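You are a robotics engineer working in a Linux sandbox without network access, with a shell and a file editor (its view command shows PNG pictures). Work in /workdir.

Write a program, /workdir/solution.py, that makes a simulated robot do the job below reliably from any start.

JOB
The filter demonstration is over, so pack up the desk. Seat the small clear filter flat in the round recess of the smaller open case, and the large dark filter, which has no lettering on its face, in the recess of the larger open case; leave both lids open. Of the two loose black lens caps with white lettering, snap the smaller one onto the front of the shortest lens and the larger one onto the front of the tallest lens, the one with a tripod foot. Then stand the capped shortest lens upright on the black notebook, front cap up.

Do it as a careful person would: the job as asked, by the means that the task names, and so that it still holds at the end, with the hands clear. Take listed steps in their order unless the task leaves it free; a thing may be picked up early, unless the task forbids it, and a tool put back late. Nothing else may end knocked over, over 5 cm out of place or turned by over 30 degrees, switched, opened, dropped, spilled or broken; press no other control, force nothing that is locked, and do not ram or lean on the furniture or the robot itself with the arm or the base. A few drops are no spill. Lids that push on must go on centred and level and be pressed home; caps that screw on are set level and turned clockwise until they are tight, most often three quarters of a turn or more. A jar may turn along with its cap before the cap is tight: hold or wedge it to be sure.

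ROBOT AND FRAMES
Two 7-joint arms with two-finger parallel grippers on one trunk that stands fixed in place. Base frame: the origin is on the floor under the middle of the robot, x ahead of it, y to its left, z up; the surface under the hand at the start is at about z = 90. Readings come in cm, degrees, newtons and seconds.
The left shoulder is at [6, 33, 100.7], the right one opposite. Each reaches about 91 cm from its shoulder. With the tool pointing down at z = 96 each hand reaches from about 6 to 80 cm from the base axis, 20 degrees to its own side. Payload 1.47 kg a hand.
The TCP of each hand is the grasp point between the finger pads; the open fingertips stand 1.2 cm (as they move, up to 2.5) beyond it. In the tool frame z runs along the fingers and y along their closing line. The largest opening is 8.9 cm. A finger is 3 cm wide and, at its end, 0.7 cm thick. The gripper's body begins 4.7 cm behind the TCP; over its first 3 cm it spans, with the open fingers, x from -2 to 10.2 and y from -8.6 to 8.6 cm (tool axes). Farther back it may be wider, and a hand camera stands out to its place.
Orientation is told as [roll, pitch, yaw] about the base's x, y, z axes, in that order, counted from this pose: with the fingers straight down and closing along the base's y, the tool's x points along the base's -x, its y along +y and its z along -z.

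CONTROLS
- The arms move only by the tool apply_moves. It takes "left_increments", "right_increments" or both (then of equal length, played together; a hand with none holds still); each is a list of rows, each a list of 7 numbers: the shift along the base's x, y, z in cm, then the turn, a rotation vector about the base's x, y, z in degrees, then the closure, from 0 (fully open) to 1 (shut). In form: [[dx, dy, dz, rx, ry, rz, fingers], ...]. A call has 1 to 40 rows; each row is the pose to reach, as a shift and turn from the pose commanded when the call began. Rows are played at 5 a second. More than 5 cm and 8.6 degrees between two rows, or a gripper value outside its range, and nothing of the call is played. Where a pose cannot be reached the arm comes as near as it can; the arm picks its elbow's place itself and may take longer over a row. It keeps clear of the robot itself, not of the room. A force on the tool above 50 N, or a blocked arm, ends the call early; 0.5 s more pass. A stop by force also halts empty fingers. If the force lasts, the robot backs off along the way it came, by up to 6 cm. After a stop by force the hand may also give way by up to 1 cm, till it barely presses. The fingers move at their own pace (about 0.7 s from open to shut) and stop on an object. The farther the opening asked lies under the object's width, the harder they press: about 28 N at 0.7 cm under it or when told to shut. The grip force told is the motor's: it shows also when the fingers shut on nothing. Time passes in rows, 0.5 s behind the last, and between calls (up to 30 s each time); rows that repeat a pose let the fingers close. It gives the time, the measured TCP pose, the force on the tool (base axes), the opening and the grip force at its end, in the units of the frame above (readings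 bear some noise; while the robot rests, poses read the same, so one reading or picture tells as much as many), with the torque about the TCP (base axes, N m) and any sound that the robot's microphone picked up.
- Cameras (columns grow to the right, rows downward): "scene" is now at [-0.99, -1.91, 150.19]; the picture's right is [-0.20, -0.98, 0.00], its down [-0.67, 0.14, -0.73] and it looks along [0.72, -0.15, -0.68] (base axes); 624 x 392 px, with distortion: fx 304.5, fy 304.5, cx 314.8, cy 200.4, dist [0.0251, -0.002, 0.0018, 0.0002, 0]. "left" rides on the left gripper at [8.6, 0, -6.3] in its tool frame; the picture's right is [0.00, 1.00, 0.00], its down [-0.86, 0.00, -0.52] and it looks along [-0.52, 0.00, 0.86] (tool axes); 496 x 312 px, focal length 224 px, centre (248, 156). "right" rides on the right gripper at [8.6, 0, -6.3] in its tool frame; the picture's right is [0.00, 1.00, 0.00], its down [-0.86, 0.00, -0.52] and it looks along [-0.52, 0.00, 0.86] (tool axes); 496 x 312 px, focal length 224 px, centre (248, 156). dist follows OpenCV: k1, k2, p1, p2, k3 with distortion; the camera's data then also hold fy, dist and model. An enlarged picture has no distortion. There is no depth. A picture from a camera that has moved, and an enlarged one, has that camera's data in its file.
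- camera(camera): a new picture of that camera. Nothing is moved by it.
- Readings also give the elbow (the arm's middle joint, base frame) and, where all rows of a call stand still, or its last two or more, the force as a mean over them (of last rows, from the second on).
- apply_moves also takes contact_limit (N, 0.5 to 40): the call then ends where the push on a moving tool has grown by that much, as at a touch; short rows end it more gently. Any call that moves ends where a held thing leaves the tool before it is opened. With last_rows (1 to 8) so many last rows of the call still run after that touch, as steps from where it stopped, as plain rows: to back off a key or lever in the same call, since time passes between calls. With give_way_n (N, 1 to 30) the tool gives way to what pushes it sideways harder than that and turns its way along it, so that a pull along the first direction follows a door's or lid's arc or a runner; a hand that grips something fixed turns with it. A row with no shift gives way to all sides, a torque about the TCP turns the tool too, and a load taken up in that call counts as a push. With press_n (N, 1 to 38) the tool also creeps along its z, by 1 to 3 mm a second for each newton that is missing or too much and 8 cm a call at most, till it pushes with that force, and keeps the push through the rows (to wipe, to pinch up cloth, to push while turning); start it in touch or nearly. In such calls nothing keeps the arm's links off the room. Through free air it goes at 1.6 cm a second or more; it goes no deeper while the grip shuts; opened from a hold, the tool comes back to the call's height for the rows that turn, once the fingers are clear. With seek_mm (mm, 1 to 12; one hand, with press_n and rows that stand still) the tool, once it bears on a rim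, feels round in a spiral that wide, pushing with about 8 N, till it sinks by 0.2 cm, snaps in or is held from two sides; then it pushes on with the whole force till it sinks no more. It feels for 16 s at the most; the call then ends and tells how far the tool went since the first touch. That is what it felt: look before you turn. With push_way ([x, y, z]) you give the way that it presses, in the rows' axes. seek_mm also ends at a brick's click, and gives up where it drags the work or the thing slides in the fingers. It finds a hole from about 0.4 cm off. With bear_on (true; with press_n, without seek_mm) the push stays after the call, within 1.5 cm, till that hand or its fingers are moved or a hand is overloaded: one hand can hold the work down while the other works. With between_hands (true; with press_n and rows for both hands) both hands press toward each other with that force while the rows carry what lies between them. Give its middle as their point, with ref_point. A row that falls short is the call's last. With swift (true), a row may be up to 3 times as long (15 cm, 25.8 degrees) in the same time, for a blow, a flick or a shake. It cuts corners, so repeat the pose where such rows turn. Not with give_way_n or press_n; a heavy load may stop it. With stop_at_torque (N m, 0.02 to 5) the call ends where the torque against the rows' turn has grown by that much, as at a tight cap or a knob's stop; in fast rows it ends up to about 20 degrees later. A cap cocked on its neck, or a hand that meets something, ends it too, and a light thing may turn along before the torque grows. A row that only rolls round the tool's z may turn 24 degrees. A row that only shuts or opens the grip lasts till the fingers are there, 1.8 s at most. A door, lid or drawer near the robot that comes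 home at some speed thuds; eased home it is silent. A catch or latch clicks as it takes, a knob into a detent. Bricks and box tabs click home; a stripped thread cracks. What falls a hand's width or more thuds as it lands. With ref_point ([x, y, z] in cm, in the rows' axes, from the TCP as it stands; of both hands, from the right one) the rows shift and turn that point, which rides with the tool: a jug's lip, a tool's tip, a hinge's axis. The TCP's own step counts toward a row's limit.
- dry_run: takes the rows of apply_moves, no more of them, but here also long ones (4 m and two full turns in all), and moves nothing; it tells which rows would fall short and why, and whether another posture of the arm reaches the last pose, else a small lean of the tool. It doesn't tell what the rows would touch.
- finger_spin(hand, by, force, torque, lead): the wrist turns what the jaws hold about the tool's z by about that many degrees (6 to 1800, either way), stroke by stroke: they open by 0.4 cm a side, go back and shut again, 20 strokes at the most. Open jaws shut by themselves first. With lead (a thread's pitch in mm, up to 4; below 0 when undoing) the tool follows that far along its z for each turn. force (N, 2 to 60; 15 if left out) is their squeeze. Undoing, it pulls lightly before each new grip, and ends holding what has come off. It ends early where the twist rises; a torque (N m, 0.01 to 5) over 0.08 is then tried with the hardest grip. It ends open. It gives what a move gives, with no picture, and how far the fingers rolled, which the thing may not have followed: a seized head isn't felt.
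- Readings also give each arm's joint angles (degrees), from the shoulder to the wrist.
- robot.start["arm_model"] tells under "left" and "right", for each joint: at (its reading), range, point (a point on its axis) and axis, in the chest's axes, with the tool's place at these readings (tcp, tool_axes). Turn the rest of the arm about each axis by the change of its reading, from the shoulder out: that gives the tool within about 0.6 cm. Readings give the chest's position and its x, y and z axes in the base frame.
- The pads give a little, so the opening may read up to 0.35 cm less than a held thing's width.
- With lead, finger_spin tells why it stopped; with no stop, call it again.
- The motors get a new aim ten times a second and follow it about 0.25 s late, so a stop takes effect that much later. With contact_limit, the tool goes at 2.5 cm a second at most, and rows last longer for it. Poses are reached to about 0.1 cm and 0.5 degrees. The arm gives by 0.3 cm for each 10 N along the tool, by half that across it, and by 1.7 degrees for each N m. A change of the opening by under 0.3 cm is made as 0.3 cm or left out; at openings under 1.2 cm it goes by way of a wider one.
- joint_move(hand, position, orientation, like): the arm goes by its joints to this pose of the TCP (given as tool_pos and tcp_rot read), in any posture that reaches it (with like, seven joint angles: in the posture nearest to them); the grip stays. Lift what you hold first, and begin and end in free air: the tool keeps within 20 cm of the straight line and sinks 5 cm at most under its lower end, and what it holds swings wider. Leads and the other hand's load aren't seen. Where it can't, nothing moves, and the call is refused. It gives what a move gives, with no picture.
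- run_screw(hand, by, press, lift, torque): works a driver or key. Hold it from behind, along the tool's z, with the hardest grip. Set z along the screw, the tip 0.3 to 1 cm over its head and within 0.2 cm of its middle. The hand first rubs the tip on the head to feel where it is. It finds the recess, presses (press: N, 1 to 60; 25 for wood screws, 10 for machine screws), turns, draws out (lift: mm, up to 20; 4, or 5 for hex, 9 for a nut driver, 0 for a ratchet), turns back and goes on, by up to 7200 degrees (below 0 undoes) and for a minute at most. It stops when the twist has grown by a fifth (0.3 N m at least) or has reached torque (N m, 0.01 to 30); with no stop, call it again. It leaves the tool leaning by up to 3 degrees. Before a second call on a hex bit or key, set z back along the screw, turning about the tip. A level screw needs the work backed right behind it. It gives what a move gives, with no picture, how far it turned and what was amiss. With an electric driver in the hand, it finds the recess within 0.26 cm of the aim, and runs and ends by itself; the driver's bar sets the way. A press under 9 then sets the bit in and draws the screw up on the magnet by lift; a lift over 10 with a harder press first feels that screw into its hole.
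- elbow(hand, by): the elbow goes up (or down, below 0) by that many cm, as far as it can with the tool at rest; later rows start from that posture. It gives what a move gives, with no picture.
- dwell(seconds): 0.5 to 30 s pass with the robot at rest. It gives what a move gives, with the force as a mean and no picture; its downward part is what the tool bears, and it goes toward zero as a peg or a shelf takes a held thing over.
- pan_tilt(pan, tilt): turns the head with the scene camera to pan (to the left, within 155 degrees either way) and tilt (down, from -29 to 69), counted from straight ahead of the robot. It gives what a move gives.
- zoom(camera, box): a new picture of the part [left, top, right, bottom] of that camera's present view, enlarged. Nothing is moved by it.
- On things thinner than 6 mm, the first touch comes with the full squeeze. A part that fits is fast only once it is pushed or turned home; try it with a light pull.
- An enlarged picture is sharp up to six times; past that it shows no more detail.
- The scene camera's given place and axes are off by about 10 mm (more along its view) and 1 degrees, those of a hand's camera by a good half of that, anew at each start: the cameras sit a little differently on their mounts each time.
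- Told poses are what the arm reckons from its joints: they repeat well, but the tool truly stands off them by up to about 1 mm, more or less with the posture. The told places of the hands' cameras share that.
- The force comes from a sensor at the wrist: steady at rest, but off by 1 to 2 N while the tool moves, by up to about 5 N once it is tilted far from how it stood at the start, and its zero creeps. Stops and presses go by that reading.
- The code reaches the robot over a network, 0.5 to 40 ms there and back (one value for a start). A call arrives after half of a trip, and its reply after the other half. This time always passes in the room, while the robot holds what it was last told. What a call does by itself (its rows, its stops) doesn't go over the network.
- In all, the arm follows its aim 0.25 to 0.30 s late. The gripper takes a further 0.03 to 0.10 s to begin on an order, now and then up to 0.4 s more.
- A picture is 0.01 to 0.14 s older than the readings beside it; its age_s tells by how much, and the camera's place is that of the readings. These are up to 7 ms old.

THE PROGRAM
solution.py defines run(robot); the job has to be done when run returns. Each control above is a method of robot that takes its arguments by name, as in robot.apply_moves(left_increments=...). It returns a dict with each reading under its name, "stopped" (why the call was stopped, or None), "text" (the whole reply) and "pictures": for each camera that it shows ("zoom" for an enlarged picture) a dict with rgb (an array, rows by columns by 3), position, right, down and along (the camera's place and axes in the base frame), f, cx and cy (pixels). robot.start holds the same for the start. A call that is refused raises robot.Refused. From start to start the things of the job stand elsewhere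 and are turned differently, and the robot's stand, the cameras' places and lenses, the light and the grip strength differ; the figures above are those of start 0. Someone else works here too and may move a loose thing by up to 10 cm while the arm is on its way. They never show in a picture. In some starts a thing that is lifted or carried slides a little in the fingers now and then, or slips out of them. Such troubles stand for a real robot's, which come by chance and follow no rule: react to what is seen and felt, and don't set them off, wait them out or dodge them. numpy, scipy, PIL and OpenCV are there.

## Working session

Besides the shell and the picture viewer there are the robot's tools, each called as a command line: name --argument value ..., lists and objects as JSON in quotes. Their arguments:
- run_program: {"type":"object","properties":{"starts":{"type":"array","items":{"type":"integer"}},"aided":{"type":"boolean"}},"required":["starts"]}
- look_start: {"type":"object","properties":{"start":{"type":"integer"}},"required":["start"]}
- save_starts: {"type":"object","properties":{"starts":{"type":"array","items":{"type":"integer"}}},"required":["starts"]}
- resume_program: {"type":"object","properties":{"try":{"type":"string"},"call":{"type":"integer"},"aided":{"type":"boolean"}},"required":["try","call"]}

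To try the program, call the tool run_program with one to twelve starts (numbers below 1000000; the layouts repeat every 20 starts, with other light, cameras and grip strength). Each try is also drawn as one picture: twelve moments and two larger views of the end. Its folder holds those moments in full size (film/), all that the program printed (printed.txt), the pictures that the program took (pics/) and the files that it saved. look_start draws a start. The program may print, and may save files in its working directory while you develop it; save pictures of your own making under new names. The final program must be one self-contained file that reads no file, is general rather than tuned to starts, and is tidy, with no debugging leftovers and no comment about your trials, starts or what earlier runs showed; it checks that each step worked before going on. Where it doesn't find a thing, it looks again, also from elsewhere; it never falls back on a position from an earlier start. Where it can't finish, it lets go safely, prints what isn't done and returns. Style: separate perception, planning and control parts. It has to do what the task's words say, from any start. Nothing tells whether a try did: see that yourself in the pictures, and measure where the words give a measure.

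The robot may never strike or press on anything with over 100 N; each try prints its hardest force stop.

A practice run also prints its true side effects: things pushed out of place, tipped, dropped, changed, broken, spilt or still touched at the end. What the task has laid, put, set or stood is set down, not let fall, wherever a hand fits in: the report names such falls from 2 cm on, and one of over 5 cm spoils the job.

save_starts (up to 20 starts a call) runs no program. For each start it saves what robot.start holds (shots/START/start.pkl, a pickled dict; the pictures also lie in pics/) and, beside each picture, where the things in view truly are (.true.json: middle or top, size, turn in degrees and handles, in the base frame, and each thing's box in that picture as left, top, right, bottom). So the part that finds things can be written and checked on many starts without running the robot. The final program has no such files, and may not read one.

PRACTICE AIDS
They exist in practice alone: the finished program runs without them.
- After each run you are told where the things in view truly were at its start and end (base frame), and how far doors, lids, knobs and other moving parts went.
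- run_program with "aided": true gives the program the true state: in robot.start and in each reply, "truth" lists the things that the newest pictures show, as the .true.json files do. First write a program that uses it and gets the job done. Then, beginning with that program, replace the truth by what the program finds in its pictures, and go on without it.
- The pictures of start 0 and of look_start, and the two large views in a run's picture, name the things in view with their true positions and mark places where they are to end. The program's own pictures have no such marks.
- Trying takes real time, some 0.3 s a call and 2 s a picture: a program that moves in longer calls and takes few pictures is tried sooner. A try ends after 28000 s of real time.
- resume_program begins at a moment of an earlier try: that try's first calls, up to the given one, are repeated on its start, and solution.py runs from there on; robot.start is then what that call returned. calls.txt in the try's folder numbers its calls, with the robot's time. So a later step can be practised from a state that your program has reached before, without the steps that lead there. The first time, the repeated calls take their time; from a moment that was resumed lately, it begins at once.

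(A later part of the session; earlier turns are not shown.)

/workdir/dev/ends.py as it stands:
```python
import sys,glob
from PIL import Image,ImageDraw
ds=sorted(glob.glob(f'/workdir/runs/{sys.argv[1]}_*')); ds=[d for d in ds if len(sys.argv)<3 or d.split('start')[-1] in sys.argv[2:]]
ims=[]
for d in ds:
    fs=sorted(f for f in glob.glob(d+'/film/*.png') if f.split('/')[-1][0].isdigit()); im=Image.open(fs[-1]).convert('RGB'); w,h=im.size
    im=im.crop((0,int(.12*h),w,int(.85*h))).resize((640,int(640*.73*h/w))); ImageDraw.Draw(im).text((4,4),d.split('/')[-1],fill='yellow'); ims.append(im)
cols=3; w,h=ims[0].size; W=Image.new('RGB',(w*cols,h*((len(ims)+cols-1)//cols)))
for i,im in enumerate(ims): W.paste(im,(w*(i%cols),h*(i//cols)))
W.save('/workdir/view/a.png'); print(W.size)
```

run_program --starts '[2010,2011,2012,2013,2014,2015,2016,2017,2018,2019]'

```text
start 2010: the program ran to its end; ended at 847 s after 540 calls; force stops 0; side effects: none; picture: runs/073_start2010/film.png
truly, at the start (base frame, cm): 58mm UV filter middle [33.0, 0.8, 90.3], turned -57.0 degrees; 58mm UV filter case top [57.1, 13.2, 90.3], turned -34.0 degrees; 77mm polarizing filter middle [34.0, -8.0, 90.2], turned -90.0 degrees; 77mm polarizing filter case top [49.0, -8.0, 90.3], turned 90.0 degrees; standard prime lens middle [43.0, -21.0, 93.6], turned -90.0 degrees; telephoto zoom lens middle [47.0, 20.0, 101.5], turned -90.0 degrees; standard prime rear cap middle [43.0, -21.0, 90.7], turned -90.0 degrees; notebook middle [46.9, -39.2, 90.6], turned 168.0 degrees; telephoto lens focus ring middle [47.0, 20.0, 107.3], turned to 0.0 degrees (shut 0.0, open 110.0); telephoto lens zoom ring middle [47.0, 20.0, 102.5], turned to 0.0 degrees (shut 0.0, open 80.0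); tripod collar middle [47.0, 18.6, 97.2], turned to 0.0 degrees (shut 0.0, open 90.0); telephoto zoom front cap middle [33.0, 20.0, 90.4], turned -90.0 degrees; telephoto zoom rear cap middle [47.0, 20.0, 90.7], turned -90.0 degrees; 58mm UV filter case lid middle [52.7, 6.6, 90.5], turned to 175.0 degrees (shut 0.0, open 175.0); 58mm UV filter case middle [57.1, 13.2, 90.4], turned -34.0 degrees; 77mm polarizer ring middle [34.0, -8.0, 90.6], turned to -0.0 degrees (shut 0.0, open 360.0)
truly, at the end (base frame, cm): 58mm UV filter middle [59.9, 13.4, 90.7], turned 14.0 degrees; 58mm UV filter case top [59.9, 13.3, 90.3], turned -34.0 degrees; 77mm polarizing filter middle [48.9, -8.0, 90.5], turned -103.0 degrees; 77mm polarizing filter case top [48.9, -8.0, 90.3], turned 90.0 degrees; standard prime lens middle [47.0, -39.0, 94.9], turned -86.0 degrees; telephoto zoom lens middle [47.0, 19.9, 101.5], turned -90.0 degrees; standard prime rear cap middle [47.0, -39.0, 92.0], turned -86.0 degrees; notebook middle [46.9, -39.2, 90.6], turned 168.0 degrees
truly, parts that move: telephoto lens focus ring turns from 0 (shut) to 110 (open) degrees: 0 at the start, 0 to 0 on the way, 0 at the end; telephoto lens zoom ring turns from 0 (shut) to 80 (open) degrees: 0 at the start, 0 to 0 on the way, 0 at the end; tripod collar turns from 0 (shut) to 90 (open) degrees: 0 at the start, 0 to 0 on the way, 0 at the end; 58mm UV filter case lid turns from 0 (shut) to 175 (open) degrees: 175 at the start, 175 to 175 on the way, 175 at the end; 77mm polarizer ring turns from 0 (shut) to 360 (open) degrees: -0 at the start, -0.9 to -0 on the way, -0.9 at the end; standard lens focus ring turns from 0 (shut) to 110 (open) degrees: 0 at the start, 0 to 0 on the way, 0 at the end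; wide lens focus ring turns from 0 (shut) to 110 (open) degrees: 0 at the start, 0 to 0 on the way, 0 at the end; 77mm polarizing filter case lid turns from 0 (shut) to 175 (open) degrees: 175 at the start, 175 to 175 on the way, 175 at the end

start 2011: the program ran to its end; ended at 838 s after 543 calls; force stops 0; side effects: none; picture: runs/073_start2011/film.png
truly, at the start (base frame, cm): 58mm UV filter middle [42.2, -8.2, 90.3], turned -135.0 degrees; 58mm UV filter case top [40.3, 7.6, 90.3], turned 36.0 degrees; 77mm polarizing filter middle [44.0, -8.0, 90.9], turned -90.0 degrees; 77mm polarizing filter case top [59.0, -8.0, 90.3], turned 90.0 degrees; standard prime lens middle [53.0, -21.0, 93.6], turned -90.0 degrees; telephoto zoom lens middle [57.0, 20.0, 101.5], turned -90.0 degrees; standard prime rear cap middle [53.0, -21.0, 90.7], turned -90.0 degrees; notebook middle [57.0, -38.0, 90.6], turned -90.0 degrees; telephoto lens focus ring middle [57.0, 20.0, 107.3], turned to 0.0 degrees (shut 0.0, open 110.0); telephoto lens zoom ring middle [57.0, 20.0, 102.5], turned to 0.0 degrees (shut 0.0, open 80.0); 58mm UV filter case middle [40.3, 7.6, 90.4], turned 36.0 degrees; 58mm UV filter case lid middle [44.9, 1.2, 90.5], turned to 175.0 degrees (shut 0.0, open 175.0); telephoto zoom front cap middle [43.0, 20.0, 90.4], turned -90.0 degrees; 77mm polarizer ring middle [44.0, -8.0, 91.3], turned to -0.0 degrees (shut 0.0, open 360.0); tripod collar middle [57.0, 18.6, 97.2], turned to 0.0 degrees (shut 0.0, open 90.0); standard prime front cap middle [42.0, -24.0, 90.4], turned -90.0 degrees
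truly, at the end (base frame, cm): 58mm UV filter middle [40.2, 7.5, 90.7], turned -81.0 degrees; 58mm UV filter case top [40.3, 7.5, 90.3], turned 36.0 degrees; 77mm polarizing filter middle [59.0, -7.9, 90.5], turned -89.0 degrees; 77mm polarizing filter case top [59.0, -8.0, 90.3], turned 90.0 degrees; standard prime lens middle [57.2, -38.0, 94.9], turned -90.0 degrees; telephoto zoom lens middle [57.0, 20.0, 101.5], turned -90.0 degrees; standard prime rear cap middle [57.2, -38.0, 92.0], turned -90.0 degrees; notebook middle [57.0, -38.0, 90.6], turned -90.0 degrees
truly, parts that move: telephoto lens focus ring turns from 0 (shut) to 110 (open) degrees: 0 at the start, 0 to 0 on the way, 0 at the end; telephoto lens zoom ring turns from 0 (shut) to 80 (open) degrees: 0 at the start, 0 to 0 on the way, 0 at the end; 58mm UV filter case lid turns from 0 (shut) to 175 (open) degrees: 175 at the start, 175 to 175 on the way, 175 at the end; 77mm polarizer ring turns from 0 (shut) to 360 (open) degrees: -0 at the start, -0.8 to 0.2 on the way, -0.7 at the end; tripod collar turns from 0 (shut) to 90 (open) degrees: 0 at the start, 0 to 0 on the way, 0 at the end; standard lens focus ring turns from 0 (shut) to 110 (open) degrees: 0 at the start, 0 to 0 on the way, 0 at the end; 77mm polarizing filter case lid turns from 0 (shut) to 175 (open) degrees: 175 at the start, 175 to 175 on the way, 175 at the end; 58mm neutral density filter case lid turns from 0 (shut) to 175 (open) degrees: -0 at the start, -0 to -0 on the way, -0 at the end

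start 2012: the program ran to its end; ended at 864 s after 544 calls; force stops 0; side effects: none; picture: runs/073_start2012/film.png
truly, at the start (base frame, cm): 58mm UV filter middle [48.7, -1.8, 90.3], turned -75.0 degrees; 58mm UV filter case top [42.2, 7.9, 90.3], turned 84.0 degrees; 77mm polarizing filter middle [49.0, -8.0, 90.6], turned -90.0 degrees; 77mm polarizing filter case top [64.0, -8.0, 90.3], turned 90.0 degrees; standard prime lens middle [58.0, -21.0, 93.6], turned -90.0 degrees; telephoto zoom lens middle [62.0, 20.0, 101.5], turned -90.0 degrees; standard prime rear cap middle [58.0, -21.0, 90.7], turned -90.0 degrees; notebook middle [62.0, -38.0, 90.6], turned -90.0 degrees; telephoto lens focus ring middle [62.0, 20.0, 107.3], turned to 0.0 degrees (shut 0.0, open 110.0); 58mm UV filter case middle [42.2, 7.9, 90.4], turned 84.0 degrees; telephoto lens zoom ring middle [62.0, 20.0, 102.5], turned to 0.0 degrees (shut 0.0, open 80.0); 58mm UV filter case lid middle [50.0, 7.1, 90.5], turned to 175.0 degrees (shut 0.0, open 175.0); telephoto zoom front cap middle [48.0, 20.0, 90.4], turned -90.0 degrees; tripod collar middle [62.0, 18.6, 97.2], turned to 0.0 degrees (shut 0.0, open 90.0); 77mm polarizer ring middle [49.0, -8.0, 91.0], turned to 0.0 degrees (shut 0.0, open 360.0); standard prime front cap middle [47.0, -24.0, 90.4], turned -90.0 degrees
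truly, at the end (base frame, cm): 58mm UV filter middle [42.3, 7.9, 90.7], turned -71.0 degrees; 58mm UV filter case top [42.3, 7.9, 90.3], turned 85.0 degrees; 77mm polarizing filter middle [64.0, -7.6, 90.5], turned -118.0 degrees; 77mm polarizing filter case top [64.0, -7.7, 90.3], turned 89.0 degrees; standard prime lens middle [62.2, -38.0, 94.9], turned -89.0 degrees; telephoto zoom lens middle [62.0, 19.9, 101.5], turned -90.0 degrees; standard prime rear cap middle [62.2, -38.0, 92.0], turned -89.0 degrees; notebook middle [62.0, -38.0, 90.6], turned -90.0 degrees
truly, parts that move: telephoto lens focus ring turns from 0 (shut) to 110 (open) degrees: 0 at the start, 0 to 0 on the way, 0 at the end; telephoto lens zoom ring turns from 0 (shut) to 80 (open) degrees: 0 at the start, 0 to 0 on the way, 0 at the end; 58mm UV filter case lid turns from 0 (shut) to 175 (open) degrees: 175 at the start, 175 to 175 on the way, 175 at the end; tripod collar turns from 0 (shut) to 90 (open) degrees: 0 at the start, 0 to 0 on the way, 0 at the end; 77mm polarizer ring turns from 0 (shut) to 360 (open) degrees: 0 at the start, -0.8 to 0 on the way, -0.8 at the end; standard lens focus ring turns from 0 (shut) to 110 (open) degrees: 0 at the start, 0 to 0 on the way, 0 at the end; 77mm polarizing filter case lid turns from 0 (shut) to 175 (open) degrees: 175 at the start, 175 to 175 on the way, 175 at the end; 58mm polarizing filter case lid turns from 0 (shut) to 175 (open) degrees: -0 at the start, -0 to -0 on the way, -0 at the end

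start 2013: the program ran to its end; ended at 1519 s after 1020 calls; force stops 0; side effects: tele cap is still touched; tele cap was dropped, not set down; picture: runs/073_start2013/film.png
truly, at the start (base frame, cm): 58mm UV filter middle [36.7, 8.2, 90.3], turned 56.0 degrees; 58mm UV filter case top [55.4, 24.2, 90.3], turned -98.0 degrees; 77mm polarizing filter middle [39.2, 6.9, 90.9], turned -90.0 degrees; 77mm polarizing filter case top [54.0, 7.0, 90.3], turned 90.0 degrees; standard prime lens middle [48.0, -6.0, 93.6], turned -90.0 degrees; telephoto zoom lens middle [52.0, 35.0, 101.5], turned -90.0 degrees; standard prime rear cap middle [48.0, -6.0, 90.7], turned -90.0 degrees; notebook middle [52.4, -24.1, 90.6], turned 17.0 degrees; standard lens focus ring middle [48.0, -6.0, 94.9], turned to 0.0 degrees (shut 0.0, open 110.0); standard prime front cap middle [37.0, -9.0, 90.4], turned -90.0 degrees; 77mm polarizer ring middle [39.2, 6.9, 91.3], turned to -0.0 degrees (shut 0.0, open 360.0); telephoto lens focus ring middle [52.0, 35.0, 107.3], turned to 0.0 degrees (shut 0.0, open 110.0); 77mm polarizing filter case middle [54.0, 7.0, 90.4], turned 90.0 degrees; telephoto lens zoom ring middle [52.0, 35.0, 102.5], turned to 0.0 degrees (shut 0.0, open 80.0)
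truly, at the end (base frame, cm): 58mm UV filter middle [56.8, 20.5, 90.7], turned 87.0 degrees; 58mm UV filter case top [56.8, 20.5, 90.3], turned -98.0 degrees; 77mm polarizing filter middle [54.0, 7.2, 90.5], turned -53.0 degrees; 77mm polarizing filter case top [54.0, 7.1, 90.3], turned 89.0 degrees; standard prime lens middle [52.8, -23.6, 94.9], turned -91.0 degrees; telephoto zoom lens middle [51.9, 35.0, 101.5], turned -91.0 degrees; standard prime rear cap middle [52.8, -23.6, 92.0], turned -91.0 degrees; notebook middle [52.4, -24.1, 90.6], turned 17.0 degrees
truly, parts that move: standard lens focus ring turns from 0 (shut) to 110 (open) degrees: 0 at the start, 0 to 0 on the way, 0 at the end; 77mm polarizer ring turns from 0 (shut) to 360 (open) degrees: -0 at the start, -0.1 to -0 on the way, -0.1 at the end; telephoto lens focus ring turns from 0 (shut) to 110 (open) degrees: 0 at the start, 0 to 0 on the way, 0 at the end; telephoto lens zoom ring turns from 0 (shut) to 80 (open) degrees: 0 at the start, 0 to 0 on the way, 0 at the end; tripod collar turns from 0 (shut) to 90 (open) degrees: 0 at the start, 0 to 0 on the way, 0 at the end; 58mm UV filter case lid turns from 0 (shut) to 175 (open) degrees: 175 at the start, 175 to 175 on the way, 175 at the end; 77mm polarizing filter case lid turns from 0 (shut) to 175 (open) degrees: 175 at the start, 175 to 175 on the way, 175 at the end; 58mm neutral density filter case lid turns from 0 (shut) to 175 (open) degrees: -0 at the start, -0 to -0 on the way, -0 at the end
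Not done: putting the large cap on the tall lens; the left hand finds no clear way.

start 2014: the program ran to its end; ended at 907 s after 585 calls; force stops 0; side effects: none; picture: runs/073_start2014/film.png
truly, at the start (base frame, cm): 58mm UV filter middle [28.5, 3.8, 90.3], turned 115.0 degrees; 58mm UV filter case top [66.1, 9.7, 90.3], turned 48.0 degrees; 77mm polarizing filter middle [34.0, -13.0, 90.2], turned -90.0 degrees; 77mm polarizing filter case top [49.0, -13.0, 90.3], turned 90.0 degrees; standard prime lens middle [43.0, -26.0, 93.6], turned -90.0 degrees; telephoto zoom lens middle [47.0, 15.0, 101.5], turned -90.0 degrees; standard prime rear cap middle [43.0, -26.0, 90.7], turned -90.0 degrees; notebook middle [47.0, -43.0, 90.6], turned -90.0 degrees; telephoto lens focus ring middle [47.0, 15.0, 107.3], turned to 0.0 degrees (shut 0.0, open 110.0); telephoto lens zoom ring middle [47.0, 15.0, 102.5], turned to 0.0 degrees (shut 0.0, open 80.0); tripod collar middle [47.0, 13.6, 97.2], turned to 0.0 degrees (shut 0.0, open 90.0); telephoto zoom front cap middle [33.0, 15.0, 90.4], turned -90.0 degrees; standard lens focus ring middle [43.0, -26.0, 94.9], turned to 0.0 degrees (shut 0.0, open 110.0); telephoto zoom rear cap middle [47.0, 15.0, 90.7], turned -90.0 degrees; 77mm polarizer ring middle [34.0, -13.0, 90.6], turned to -0.0 degrees (shut 0.0, open 360.0); standard prime front cap middle [32.0, -29.0, 90.4], turned -90.0 degrees
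truly, at the end (base frame, cm): 58mm UV filter middle [66.2, 9.8, 90.7], turned 116.0 degrees; 58mm UV filter case top [66.2, 9.7, 90.3], turned 48.0 degrees; 77mm polarizing filter middle [48.9, -12.7, 90.5], turned -125.0 degrees; 77mm polarizing filter case top [48.9, -12.8, 90.3], turned 89.0 degrees; standard prime lens middle [47.1, -42.9, 94.9], turned -92.0 degrees; telephoto zoom lens middle [47.0, 15.0, 101.5], turned -90.0 degrees; standard prime rear cap middle [47.1, -42.9, 92.0], turned -92.0 degrees; notebook middle [47.0, -43.0, 90.6], turned -90.0 degrees
truly, parts that move: telephoto lens focus ring turns from 0 (shut) to 110 (open) degrees: 0 at the start, 0 to 0 on the way, 0 at the end; telephoto lens zoom ring turns from 0 (shut) to 80 (open) degrees: 0 at the start, 0 to 0 on the way, 0 at the end; tripod collar turns from 0 (shut) to 90 (open) degrees: 0 at the start, 0 to 0 on the way, 0 at the end; standard lens focus ring turns from 0 (shut) to 110 (open) degrees: 0 at the start, 0 to 0.4 on the way, 0.4 at the end; 77mm polarizer ring turns from 0 (shut) to 360 (open) degrees: -0 at the start, -0.3 to -0 on the way, -0.2 at the end; 77mm polarizing filter case lid turns from 0 (shut) to 175 (open) degrees: 175 at the start, 175 to 175 on the way, 175 at the end; 58mm neutral density filter case lid turns from 0 (shut) to 175 (open) degrees: -0 at the start, -0 to -0 on the way, -0 at the end; 58mm UV filter case lid turns from 0 (shut) to 175 (open) degrees: 175 at the start, 175 to 175 on the way, 175 at the end

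start 2015: the program ran to its end; ended at 850 s after 566 calls; force stops 0; side effects: none; picture: runs/073_start2015/film.png
truly, at the start (base frame, cm): 58mm UV filter middle [35.6, 24.3, 90.3], turned 82.0 degrees; 58mm UV filter case top [36.3, 14.8, 90.7], turned -10.0 degrees; 77mm polarizing filter middle [33.9, 6.9, 90.9], turned -90.0 degrees; 77mm polarizing filter case top [49.0, 7.0, 90.3], turned 90.0 degrees; standard prime lens middle [43.0, -6.0, 93.6], turned -90.0 degrees; telephoto zoom lens middle [47.0, 35.0, 101.5], turned -90.0 degrees; standard prime rear cap middle [43.0, -6.0, 90.7], turned -90.0 degrees; notebook middle [45.2, -24.5, 90.6], turned 84.0 degrees; telephoto lens focus ring middle [47.0, 35.0, 107.3], turned to 0.0 degrees (shut 0.0, open 110.0); standard lens focus ring middle [43.0, -6.0, 94.9], turned to 0.0 degrees (shut 0.0, open 110.0); telephoto lens zoom ring middle [47.0, 35.0, 102.5], turned to 0.0 degrees (shut 0.0, open 80.0); standard prime front cap middle [32.0, -9.0, 90.4], turned -90.0 degrees; tripod collar middle [47.0, 33.6, 97.2], turned to 0.0 degrees (shut 0.0, open 90.0); 77mm polarizer ring middle [34.0, 6.9, 91.3], turned to -0.0 degrees (shut 0.0, open 360.0); 58mm UV filter case lid middle [34.9, 7.0, 90.2], turned to 175.0 degrees (shut 0.0, open 175.0); telephoto zoom front cap middle [33.0, 35.0, 90.4], turned -90.0 degrees
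truly, at the end (base frame, cm): 58mm UV filter middle [37.0, 13.8, 90.7], turned 28.0 degrees; 58mm UV filter case top [37.0, 13.8, 90.3], turned -12.0 degrees; 77mm polarizing filter middle [49.0, 7.2, 90.5], turned -69.0 degrees; 77mm polarizing filter case top [49.0, 7.1, 90.3], turned 90.0 degrees; standard prime lens middle [45.6, -24.3, 94.9], turned -94.0 degrees; telephoto zoom lens middle [47.0, 34.9, 101.5], turned -90.0 degrees; standard prime rear cap middle [45.6, -24.3, 92.0], turned -94.0 degrees; notebook middle [45.2, -24.5, 90.6], turned 84.0 degrees
truly, parts that move: telephoto lens focus ring turns from 0 (shut) to 110 (open) degrees: 0 at the start, 0 to 0 on the way, 0 at the end; standard lens focus ring turns from 0 (shut) to 110 (open) degrees: 0 at the start, 0 to 0 on the way, 0 at the end; telephoto lens zoom ring turns from 0 (shut) to 80 (open) degrees: 0 at the start, 0 to 0 on the way, 0 at the end; tripod collar turns from 0 (shut) to 90 (open) degrees: 0 at the start, 0 to 0 on the way, 0 at the end; 77mm polarizer ring turns from 0 (shut) to 360 (open) degrees: -0 at the start, -0 to 29.6 on the way, 29.5 at the end; 58mm UV filter case lid turns from 0 (shut) to 175 (open) degrees: 175 at the start, 175 to 175 on the way, 175 at the end; 77mm polarizing filter case lid turns from 0 (shut) to 175 (open) degrees: 175 at the start, 175 to 175 on the way, 175 at the end; 58mm neutral density filter case lid turns from 0 (shut) to 175 (open) degrees: -0 at the start, -0 to -0 on the way, -0 at the end

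start 2016: the program ran to its end; ended at 1187 s after 744 calls; force stops 0; side effects: none; picture: runs/073_start2016/film.png
truly, at the start (base frame, cm): 58mm UV filter middle [36.8, -8.5, 90.3], turned 44.0 degrees; 58mm UV filter case top [62.5, 2.9, 90.7], turned -16.0 degrees; 77mm polarizing filter middle [39.2, -8.0, 90.9], turned -89.0 degrees; 77mm polarizing filter case top [54.0, -8.1, 90.9], turned 90.0 degrees; standard prime lens middle [48.0, -21.0, 93.6], turned -90.0 degrees; telephoto zoom lens middle [52.0, 20.0, 101.5], turned -90.0 degrees; standard prime rear cap middle [48.0, -21.0, 90.7], turned -90.0 degrees; notebook middle [52.0, -38.0, 90.6], turned -90.0 degrees; telephoto lens focus ring middle [52.0, 20.0, 107.3], turned to 0.0 degrees (shut 0.0, open 110.0); telephoto lens zoom ring middle [52.0, 20.0, 102.5], turned to 0.0 degrees (shut 0.0, open 80.0); tripod collar middle [52.0, 18.6, 97.2], turned to 0.0 degrees (shut 0.0, open 90.0); telephoto zoom front cap middle [38.0, 20.0, 90.4], turned -90.0 degrees; 77mm polarizer ring middle [39.2, -8.0, 91.3], turned to 0.0 degrees (shut 0.0, open 360.0); telephoto zoom rear cap middle [52.0, 20.0, 90.7], turned -90.0 degrees; 77mm polarizing filter case middle [54.0, -8.1, 90.9], turned 90.0 degrees; 58mm UV filter case middle [62.5, 3.0, 90.7], turned -16.0 degrees
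truly, at the end (base frame, cm): 58mm UV filter middle [60.8, 6.9, 90.7], turned 90.0 degrees; 58mm UV filter case top [60.9, 6.9, 90.3], turned -14.0 degrees; 77mm polarizing filter middle [53.8, -12.6, 90.5], turned -106.0 degrees; 77mm polarizing filter case top [53.9, -12.5, 90.3], turned 91.0 degrees; standard prime lens middle [52.2, -38.1, 94.9], turned -99.0 degrees; telephoto zoom lens middle [52.1, 20.1, 101.5], turned -90.0 degrees; standard prime rear cap middle [52.2, -38.1, 92.0], turned -99.0 degrees; notebook middle [52.0, -38.0, 90.6], turned -90.0 degrees
truly, parts that move: telephoto lens focus ring turns from 0 (shut) to 110 (open) degrees: 0 at the start, 0 to 0 on the way, 0 at the end; telephoto lens zoom ring turns from 0 (shut) to 80 (open) degrees: 0 at the start, 0 to 0 on the way, 0 at the end; tripod collar turns from 0 (shut) to 90 (open) degrees: 0 at the start, 0 to 0 on the way, 0 at the end; 77mm polarizer ring turns from 0 (shut) to 360 (open) degrees: 0 at the start, -4.8 to 0.6 on the way, -4.7 at the end; standard lens focus ring turns from 0 (shut) to 110 (open) degrees: 0 at the start, 0 to 2.7 on the way, 2.7 at the end; 58mm UV filter case lid turns from 0 (shut) to 175 (open) degrees: 175 at the start, 174.9 to 175 on the way, 175 at the end; 77mm polarizing filter case lid turns from 0 (shut) to 175 (open) degrees: 175 at the start, 175 to 175 on the way, 175 at the end; 58mm polarizing filter case lid turns from 0 (shut) to 175 (open) degrees: -0 at the start, -0 to -0 on the way, -0 at the end

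start 2017: the program ran to its end; ended at 752 s after 489 calls; force stops 0; side effects: none; picture: runs/073_start2017/film.png
truly, at the start (base frame, cm): 58mm UV filter middle [45.8, -3.6, 90.3], turned 108.0 degrees; 58mm UV filter case top [60.2, 2.2, 90.3], turned -146.0 degrees; 77mm polarizing filter middle [39.0, -8.0, 90.2], turned -90.0 degrees; 77mm polarizing filter case top [54.0, -8.0, 90.3], turned 90.0 degrees; standard prime lens middle [48.0, -21.0, 93.6], turned -90.0 degrees; telephoto zoom lens middle [52.0, 20.0, 101.5], turned -90.0 degrees; standard prime rear cap middle [48.0, -21.0, 90.7], turned -90.0 degrees; notebook middle [52.0, -38.0, 90.6], turned -90.0 degrees; telephoto lens focus ring middle [52.0, 20.0, 107.3], turned to 0.0 degrees (shut 0.0, open 110.0); telephoto lens zoom ring middle [52.0, 20.0, 102.5], turned to 0.0 degrees (shut 0.0, open 80.0); tripod collar middle [52.0, 18.6, 97.2], turned to 0.0 degrees (shut 0.0, open 90.0); standard lens focus ring middle [48.0, -21.0, 94.9], turned to 0.0 degrees (shut 0.0, open 110.0); standard prime front cap middle [37.0, -24.0, 90.4], turned -90.0 degrees; telephoto zoom front cap middle [38.0, 20.0, 90.4], turned -90.0 degrees; 77mm polarizer ring middle [39.0, -8.0, 90.6], turned to -0.0 degrees (shut 0.0, open 360.0); telephoto zoom rear cap middle [52.0, 20.0, 90.7], turned -90.0 degrees
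truly, at the end (base frame, cm): 58mm UV filter middle [60.3, 2.4, 90.7], turned 67.0 degrees; 58mm UV filter case top [60.2, 2.3, 90.3], turned -146.0 degrees; 77mm polarizing filter middle [53.9, -7.9, 90.5], turned -101.0 degrees; 77mm polarizing filter case top [54.0, -7.9, 90.3], turned 89.0 degrees; standard prime lens middle [52.0, -37.9, 94.9], turned -93.0 degrees; telephoto zoom lens middle [52.1, 20.1, 101.5], turned -90.0 degrees; standard prime rear cap middle [52.0, -37.9, 92.0], turned -93.0 degrees; notebook middle [52.0, -38.0, 90.6], turned -90.0 degrees
truly, parts that move: telephoto lens focus ring turns from 0 (shut) to 110 (open) degrees: 0 at the start, 0 to 0 on the way, 0 at the end; telephoto lens zoom ring turns from 0 (shut) to 80 (open) degrees: 0 at the start, 0 to 0 on the way, 0 at the end; tripod collar turns from 0 (shut) to 90 (open) degrees: 0 at the start, 0 to 0 on the way, 0 at the end; standard lens focus ring turns from 0 (shut) to 110 (open) degrees: 0 at the start, 0 to 0 on the way, 0 at the end; 77mm polarizer ring turns from 0 (shut) to 360 (open) degrees: -0 at the start, -0.2 to -0 on the way, -0.2 at the end; 77mm polarizing filter case lid turns from 0 (shut) to 175 (open) degrees: 175 at the start, 175 to 175 on the way, 175 at the end; 58mm UV filter case lid turns from 0 (shut) to 175 (open) degrees: 175 at the start, 175 to 175 on the way, 175 at the end; 58mm neutral density filter case lid turns from 0 (shut) to 175 (open) degrees: -0 at the start, -0 to -0 on the way, -0 at the end

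start 2018: the program ran to its end; ended at 883 s after 564 calls; force stops 0; side effects: none; picture: runs/073_start2018/film.png
truly, at the start (base frame, cm): 58mm UV filter middle [42.0, 0.7, 90.3], turned -147.0 degrees; 58mm UV filter case top [64.4, -5.5, 90.3], turned -176.0 degrees; 77mm polarizing filter middle [39.0, -13.0, 90.2], turned -90.0 degrees; 77mm polarizing filter case top [54.0, -12.8, 90.6], turned 91.0 degrees; standard prime lens middle [48.0, -26.0, 93.6], turned -90.0 degrees; telephoto zoom lens middle [52.0, 15.0, 101.5], turned -90.0 degrees; standard prime rear cap middle [48.0, -26.0, 90.7], turned -90.0 degrees; notebook middle [52.0, -43.0, 90.6], turned -90.0 degrees; telephoto lens focus ring middle [52.0, 15.0, 107.3], turned to 0.0 degrees (shut 0.0, open 110.0); standard lens focus ring middle [48.0, -26.0, 94.9], turned to 0.0 degrees (shut 0.0, open 110.0); telephoto lens zoom ring middle [52.0, 15.0, 102.5], turned to 0.0 degrees (shut 0.0, open 80.0); standard prime front cap middle [37.0, -29.0, 90.4], turned -90.0 degrees; 77mm polarizer ring middle [39.0, -13.0, 90.6], turned to -0.0 degrees (shut 0.0, open 360.0); tripod collar middle [52.0, 13.6, 97.2], turned to 0.0 degrees (shut 0.0, open 90.0); telephoto zoom front cap middle [38.0, 15.0, 90.4], turned -90.0 degrees; 77mm polarizing filter case middle [54.0, -12.8, 90.6], turned 91.0 degrees
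truly, at the end (base frame, cm): 58mm UV filter middle [64.2, -5.4, 90.7], turned -94.0 degrees; 58mm UV filter case top [64.3, -5.4, 90.3], turned -176.0 degrees; 77mm polarizing filter middle [52.3, -16.6, 90.5], turned -71.0 degrees; 77mm polarizing filter case top [52.4, -16.6, 90.3], turned 91.0 degrees; standard prime lens middle [52.2, -43.2, 94.9], turned -92.0 degrees; telephoto zoom lens middle [52.1, 14.9, 101.5], turned -90.0 degrees; standard prime rear cap middle [52.2, -43.2, 92.0], turned -92.0 degrees; notebook middle [52.0, -43.0, 90.6], turned -90.0 degrees
truly, parts that move: telephoto lens focus ring turns from 0 (shut) to 110 (open) degrees: 0 at the start, 0 to 0 on the way, 0 at the end; standard lens focus ring turns from 0 (shut) to 110 (open) degrees: 0 at the start, 0 to 0 on the way, 0 at the end; telephoto lens zoom ring turns from 0 (shut) to 80 (open) degrees: 0 at the start, 0 to 0 on the way, 0 at the end; 77mm polarizer ring turns from 0 (shut) to 360 (open) degrees: -0 at the start, -0 to 0.3 on the way, 0.3 at the end; tripod collar turns from 0 (shut) to 90 (open) degrees: 0 at the start, 0 to 0 on the way, 0 at the end; 58mm UV filter case lid turns from 0 (shut) to 175 (open) degrees: 175 at the start, 175 to 175 on the way, 175 at the end; 77mm polarizing filter case lid turns from 0 (shut) to 175 (open) degrees: 175 at the start, 162 to 175 on the way, 175 at the end; 58mm neutral density filter case lid turns from 0 (shut) to 175 (open) degrees: -0 at the start, -0 to -0 on the way, -0 at the end

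start 2019: the program ran to its end; ended at 967 s after 601 calls; force stops 0; side effects: none; picture: runs/073_start2019/film.png
truly, at the start (base frame, cm): 58mm UV filter middle [33.3, -1.3, 90.3], turned 156.0 degrees; 58mm UV filter case top [62.1, 4.4, 90.7], turned -55.0 degrees; 77mm polarizing filter middle [34.0, -8.0, 90.5], turned -90.0 degrees; 77mm polarizing filter case top [48.7, -8.4, 90.7], turned 92.0 degrees; standard prime lens middle [43.0, -21.0, 93.6], turned -90.0 degrees; telephoto zoom lens middle [47.0, 20.0, 101.5], turned -90.0 degrees; standard prime rear cap middle [43.0, -21.0, 90.7], turned -90.0 degrees; notebook middle [47.0, -38.0, 90.6], turned -90.0 degrees; telephoto lens focus ring middle [47.0, 20.0, 107.3], turned to 0.0 degrees (shut 0.0, open 110.0); telephoto lens zoom ring middle [47.0, 20.0, 102.5], turned to 0.0 degrees (shut 0.0, open 80.0); tripod collar middle [47.0, 18.6, 97.2], turned to 0.0 degrees (shut 0.0, open 90.0); standard lens focus ring middle [43.0, -21.0, 94.9], turned to 0.0 degrees (shut 0.0, open 110.0); standard prime front cap middle [32.0, -24.0, 90.4], turned -90.0 degrees; telephoto zoom front cap middle [33.0, 20.0, 90.4], turned -90.0 degrees; 77mm polarizer ring middle [34.0, -8.0, 90.9], turned to 0.0 degrees (shut 0.0, open 360.0); telephoto zoom rear cap middle [47.0, 20.0, 90.7], turned -90.0 degrees
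truly, at the end (base frame, cm): 58mm UV filter middle [63.5, 8.4, 90.7], turned -159.0 degrees; 58mm UV filter case top [63.6, 8.3, 90.3], turned -53.0 degrees; 77mm polarizing filter middle [48.8, -8.2, 90.5], turned -4.0 degrees; 77mm polarizing filter case top [48.8, -8.2, 90.3], turned 90.0 degrees; standard prime lens middle [47.3, -38.1, 94.9], turned -85.0 degrees; telephoto zoom lens middle [47.1, 20.1, 101.5], turned -90.0 degrees; standard prime rear cap middle [47.3, -38.1, 92.0], turned -85.0 degrees; notebook middle [47.0, -38.0, 90.6], turned -90.0 degrees
truly, parts that move: telephoto lens focus ring turns from 0 (shut) to 110 (open) degrees: 0 at the start, 0 to 0 on the way, 0 at the end; telephoto lens zoom ring turns from 0 (shut) to 80 (open) degrees: 0 at the start, 0 to 0 on the way, 0 at the end; tripod collar turns from 0 (shut) to 90 (open) degrees: 0 at the start, 0 to 0 on the way, 0 at the end; standard lens focus ring turns from 0 (shut) to 110 (open) degrees: 0 at the start, 0 to 0 on the way, 0 at the end; 77mm polarizer ring turns from 0 (shut) to 360 (open) degrees: 0 at the start, 0 to 4.6 on the way, 4.6 at the end; 77mm polarizing filter case lid turns from 0 (shut) to 175 (open) degrees: 175 at the start, 175 to 175 on the way, 175 at the end; 58mm UV filter case lid turns from 0 (shut) to 175 (open) degrees: 175 at the start, 175 to 175 on the way, 175 at the end; wide lens focus ring turns from 0 (shut) to 110 (open) degrees: 0 at the start, 0 to 0 on the way, 0 at the end
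```

```bash
cd /workdir; python3 dev/ends.py 073; for d in runs/073_*; do echo $d $(cat $d/printed.txt); done
```

```text
(1920, 1168)
runs/073_start2010
runs/073_start2011
runs/073_start2012
runs/073_start2013 Not done: putting the large cap on the tall lens; the left hand finds no clear way.
runs/073_start2014
runs/073_start2015
runs/073_start2016
runs/073_start2017
runs/073_start2018
runs/073_start2019
```

View /workdir/view/a.png

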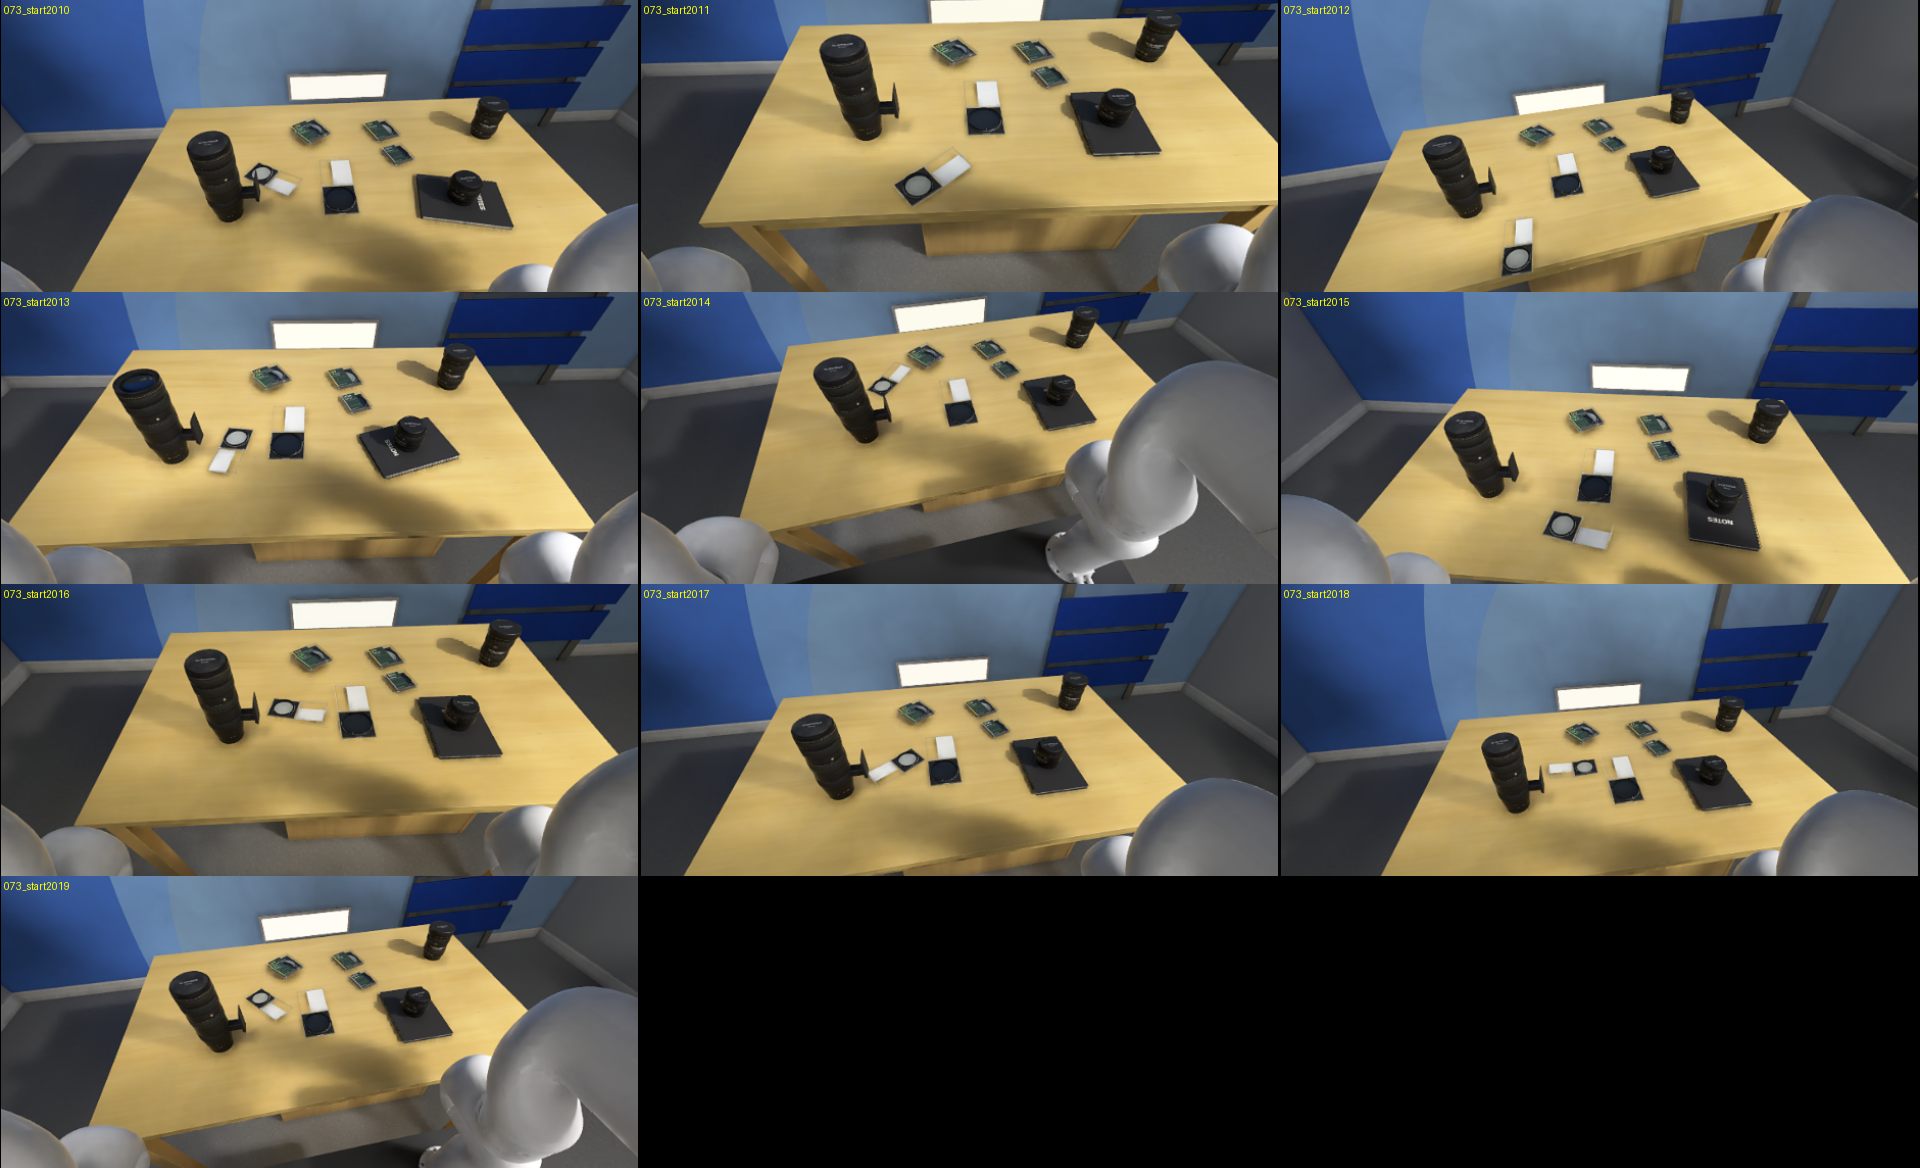

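View /workdir/runs/073_start2013/film.png

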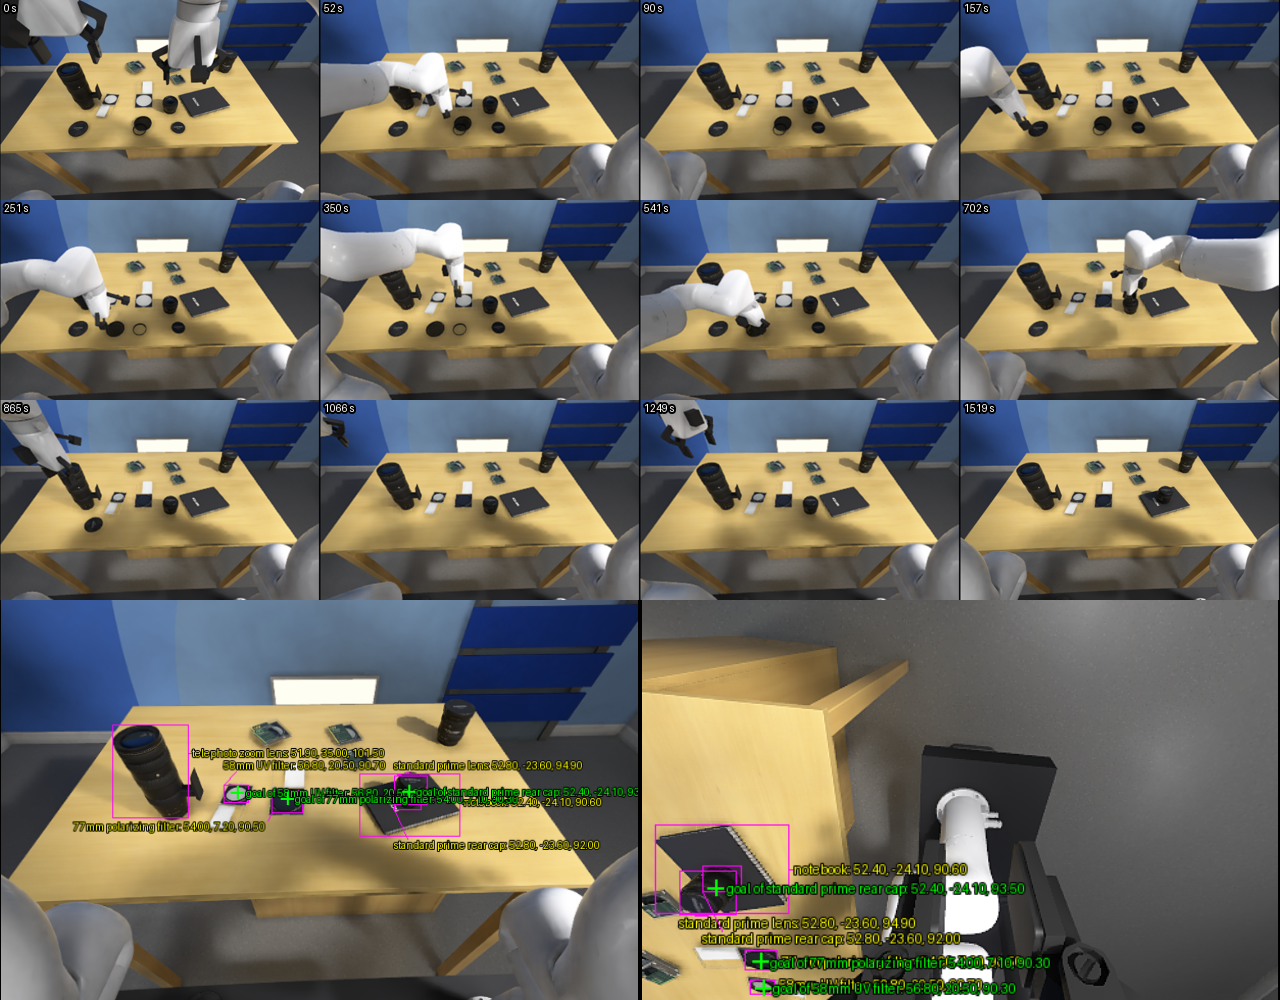

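```bash
cd /workdir; grep -n -iE "left the tool|thud|click" runs/073_start2013/calls.txt | cut -c1-260 | head -20; head -c 600 runs/073_start2013/calls.txt; ls runs/073_start2013; ls dev
```

```text
1 3.5 s joint_move
2 5.5 s joint_move
3 8.8 s joint_move
4 11.0 s joint_move
5 11.0 s zoom
6 16.0 s apply_moves
7 18.6 s joint_move
8 21.2 s joint_move
9 21.2 s zoom
10 23.0 s joint_move
11 26.3 s apply_moves
12 27.7 s apply_moves
13 29.2 s apply_moves
14 33.7 s apply_moves
15 37.5 s apply_moves
16 38.4 s apply_moves
17 39.4 s apply_moves
18 41.1 s apply_moves
19 45.0 s apply_moves
20 46.3 s apply_moves
21 47.0 s apply_moves
22 51.6 s apply_moves
23 55.5 s apply_moves
24 56.5 s apply_moves
25 57.4 s apply_moves
26 58.9 s apply_moves
27 63.3 s apply_moves
28 63.3 s zoom
29 65.2 s apply_moves
30calls.txt
film
film.png
pics
printed.txt
solution.py
__pycache__
aid.py
b.sh
bench.py
brief.sh
build.sh
bundle.py
cal_stats.py
col.py
col2.py
core.py
core_old.py
core_prev.py
data.py
det.pkl
det.py
det2.py
det3.py
det4.py
dims.py
dims2.py
dims3.py
drops.py
ed.py
ends.py
exp.py
exp_back.py
exp_fast.py
exp_snap.py
feas.py
feas2.py
final.py
foot.py
k1032.py
k1032b.py
k50.py
k51.py
k52.py
k52b.py
kin0.py
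lint.py
merits.py
montage.py
mount0.pkl
ortho.py
plan_all.py
probes.py
runner.py
runner_backup.py
sheet.py
show.py
t1.py
t2.py
t3.py
t4.py
t5.py
t6.py
trace_run.py
truth.pkl
xlib.py
```

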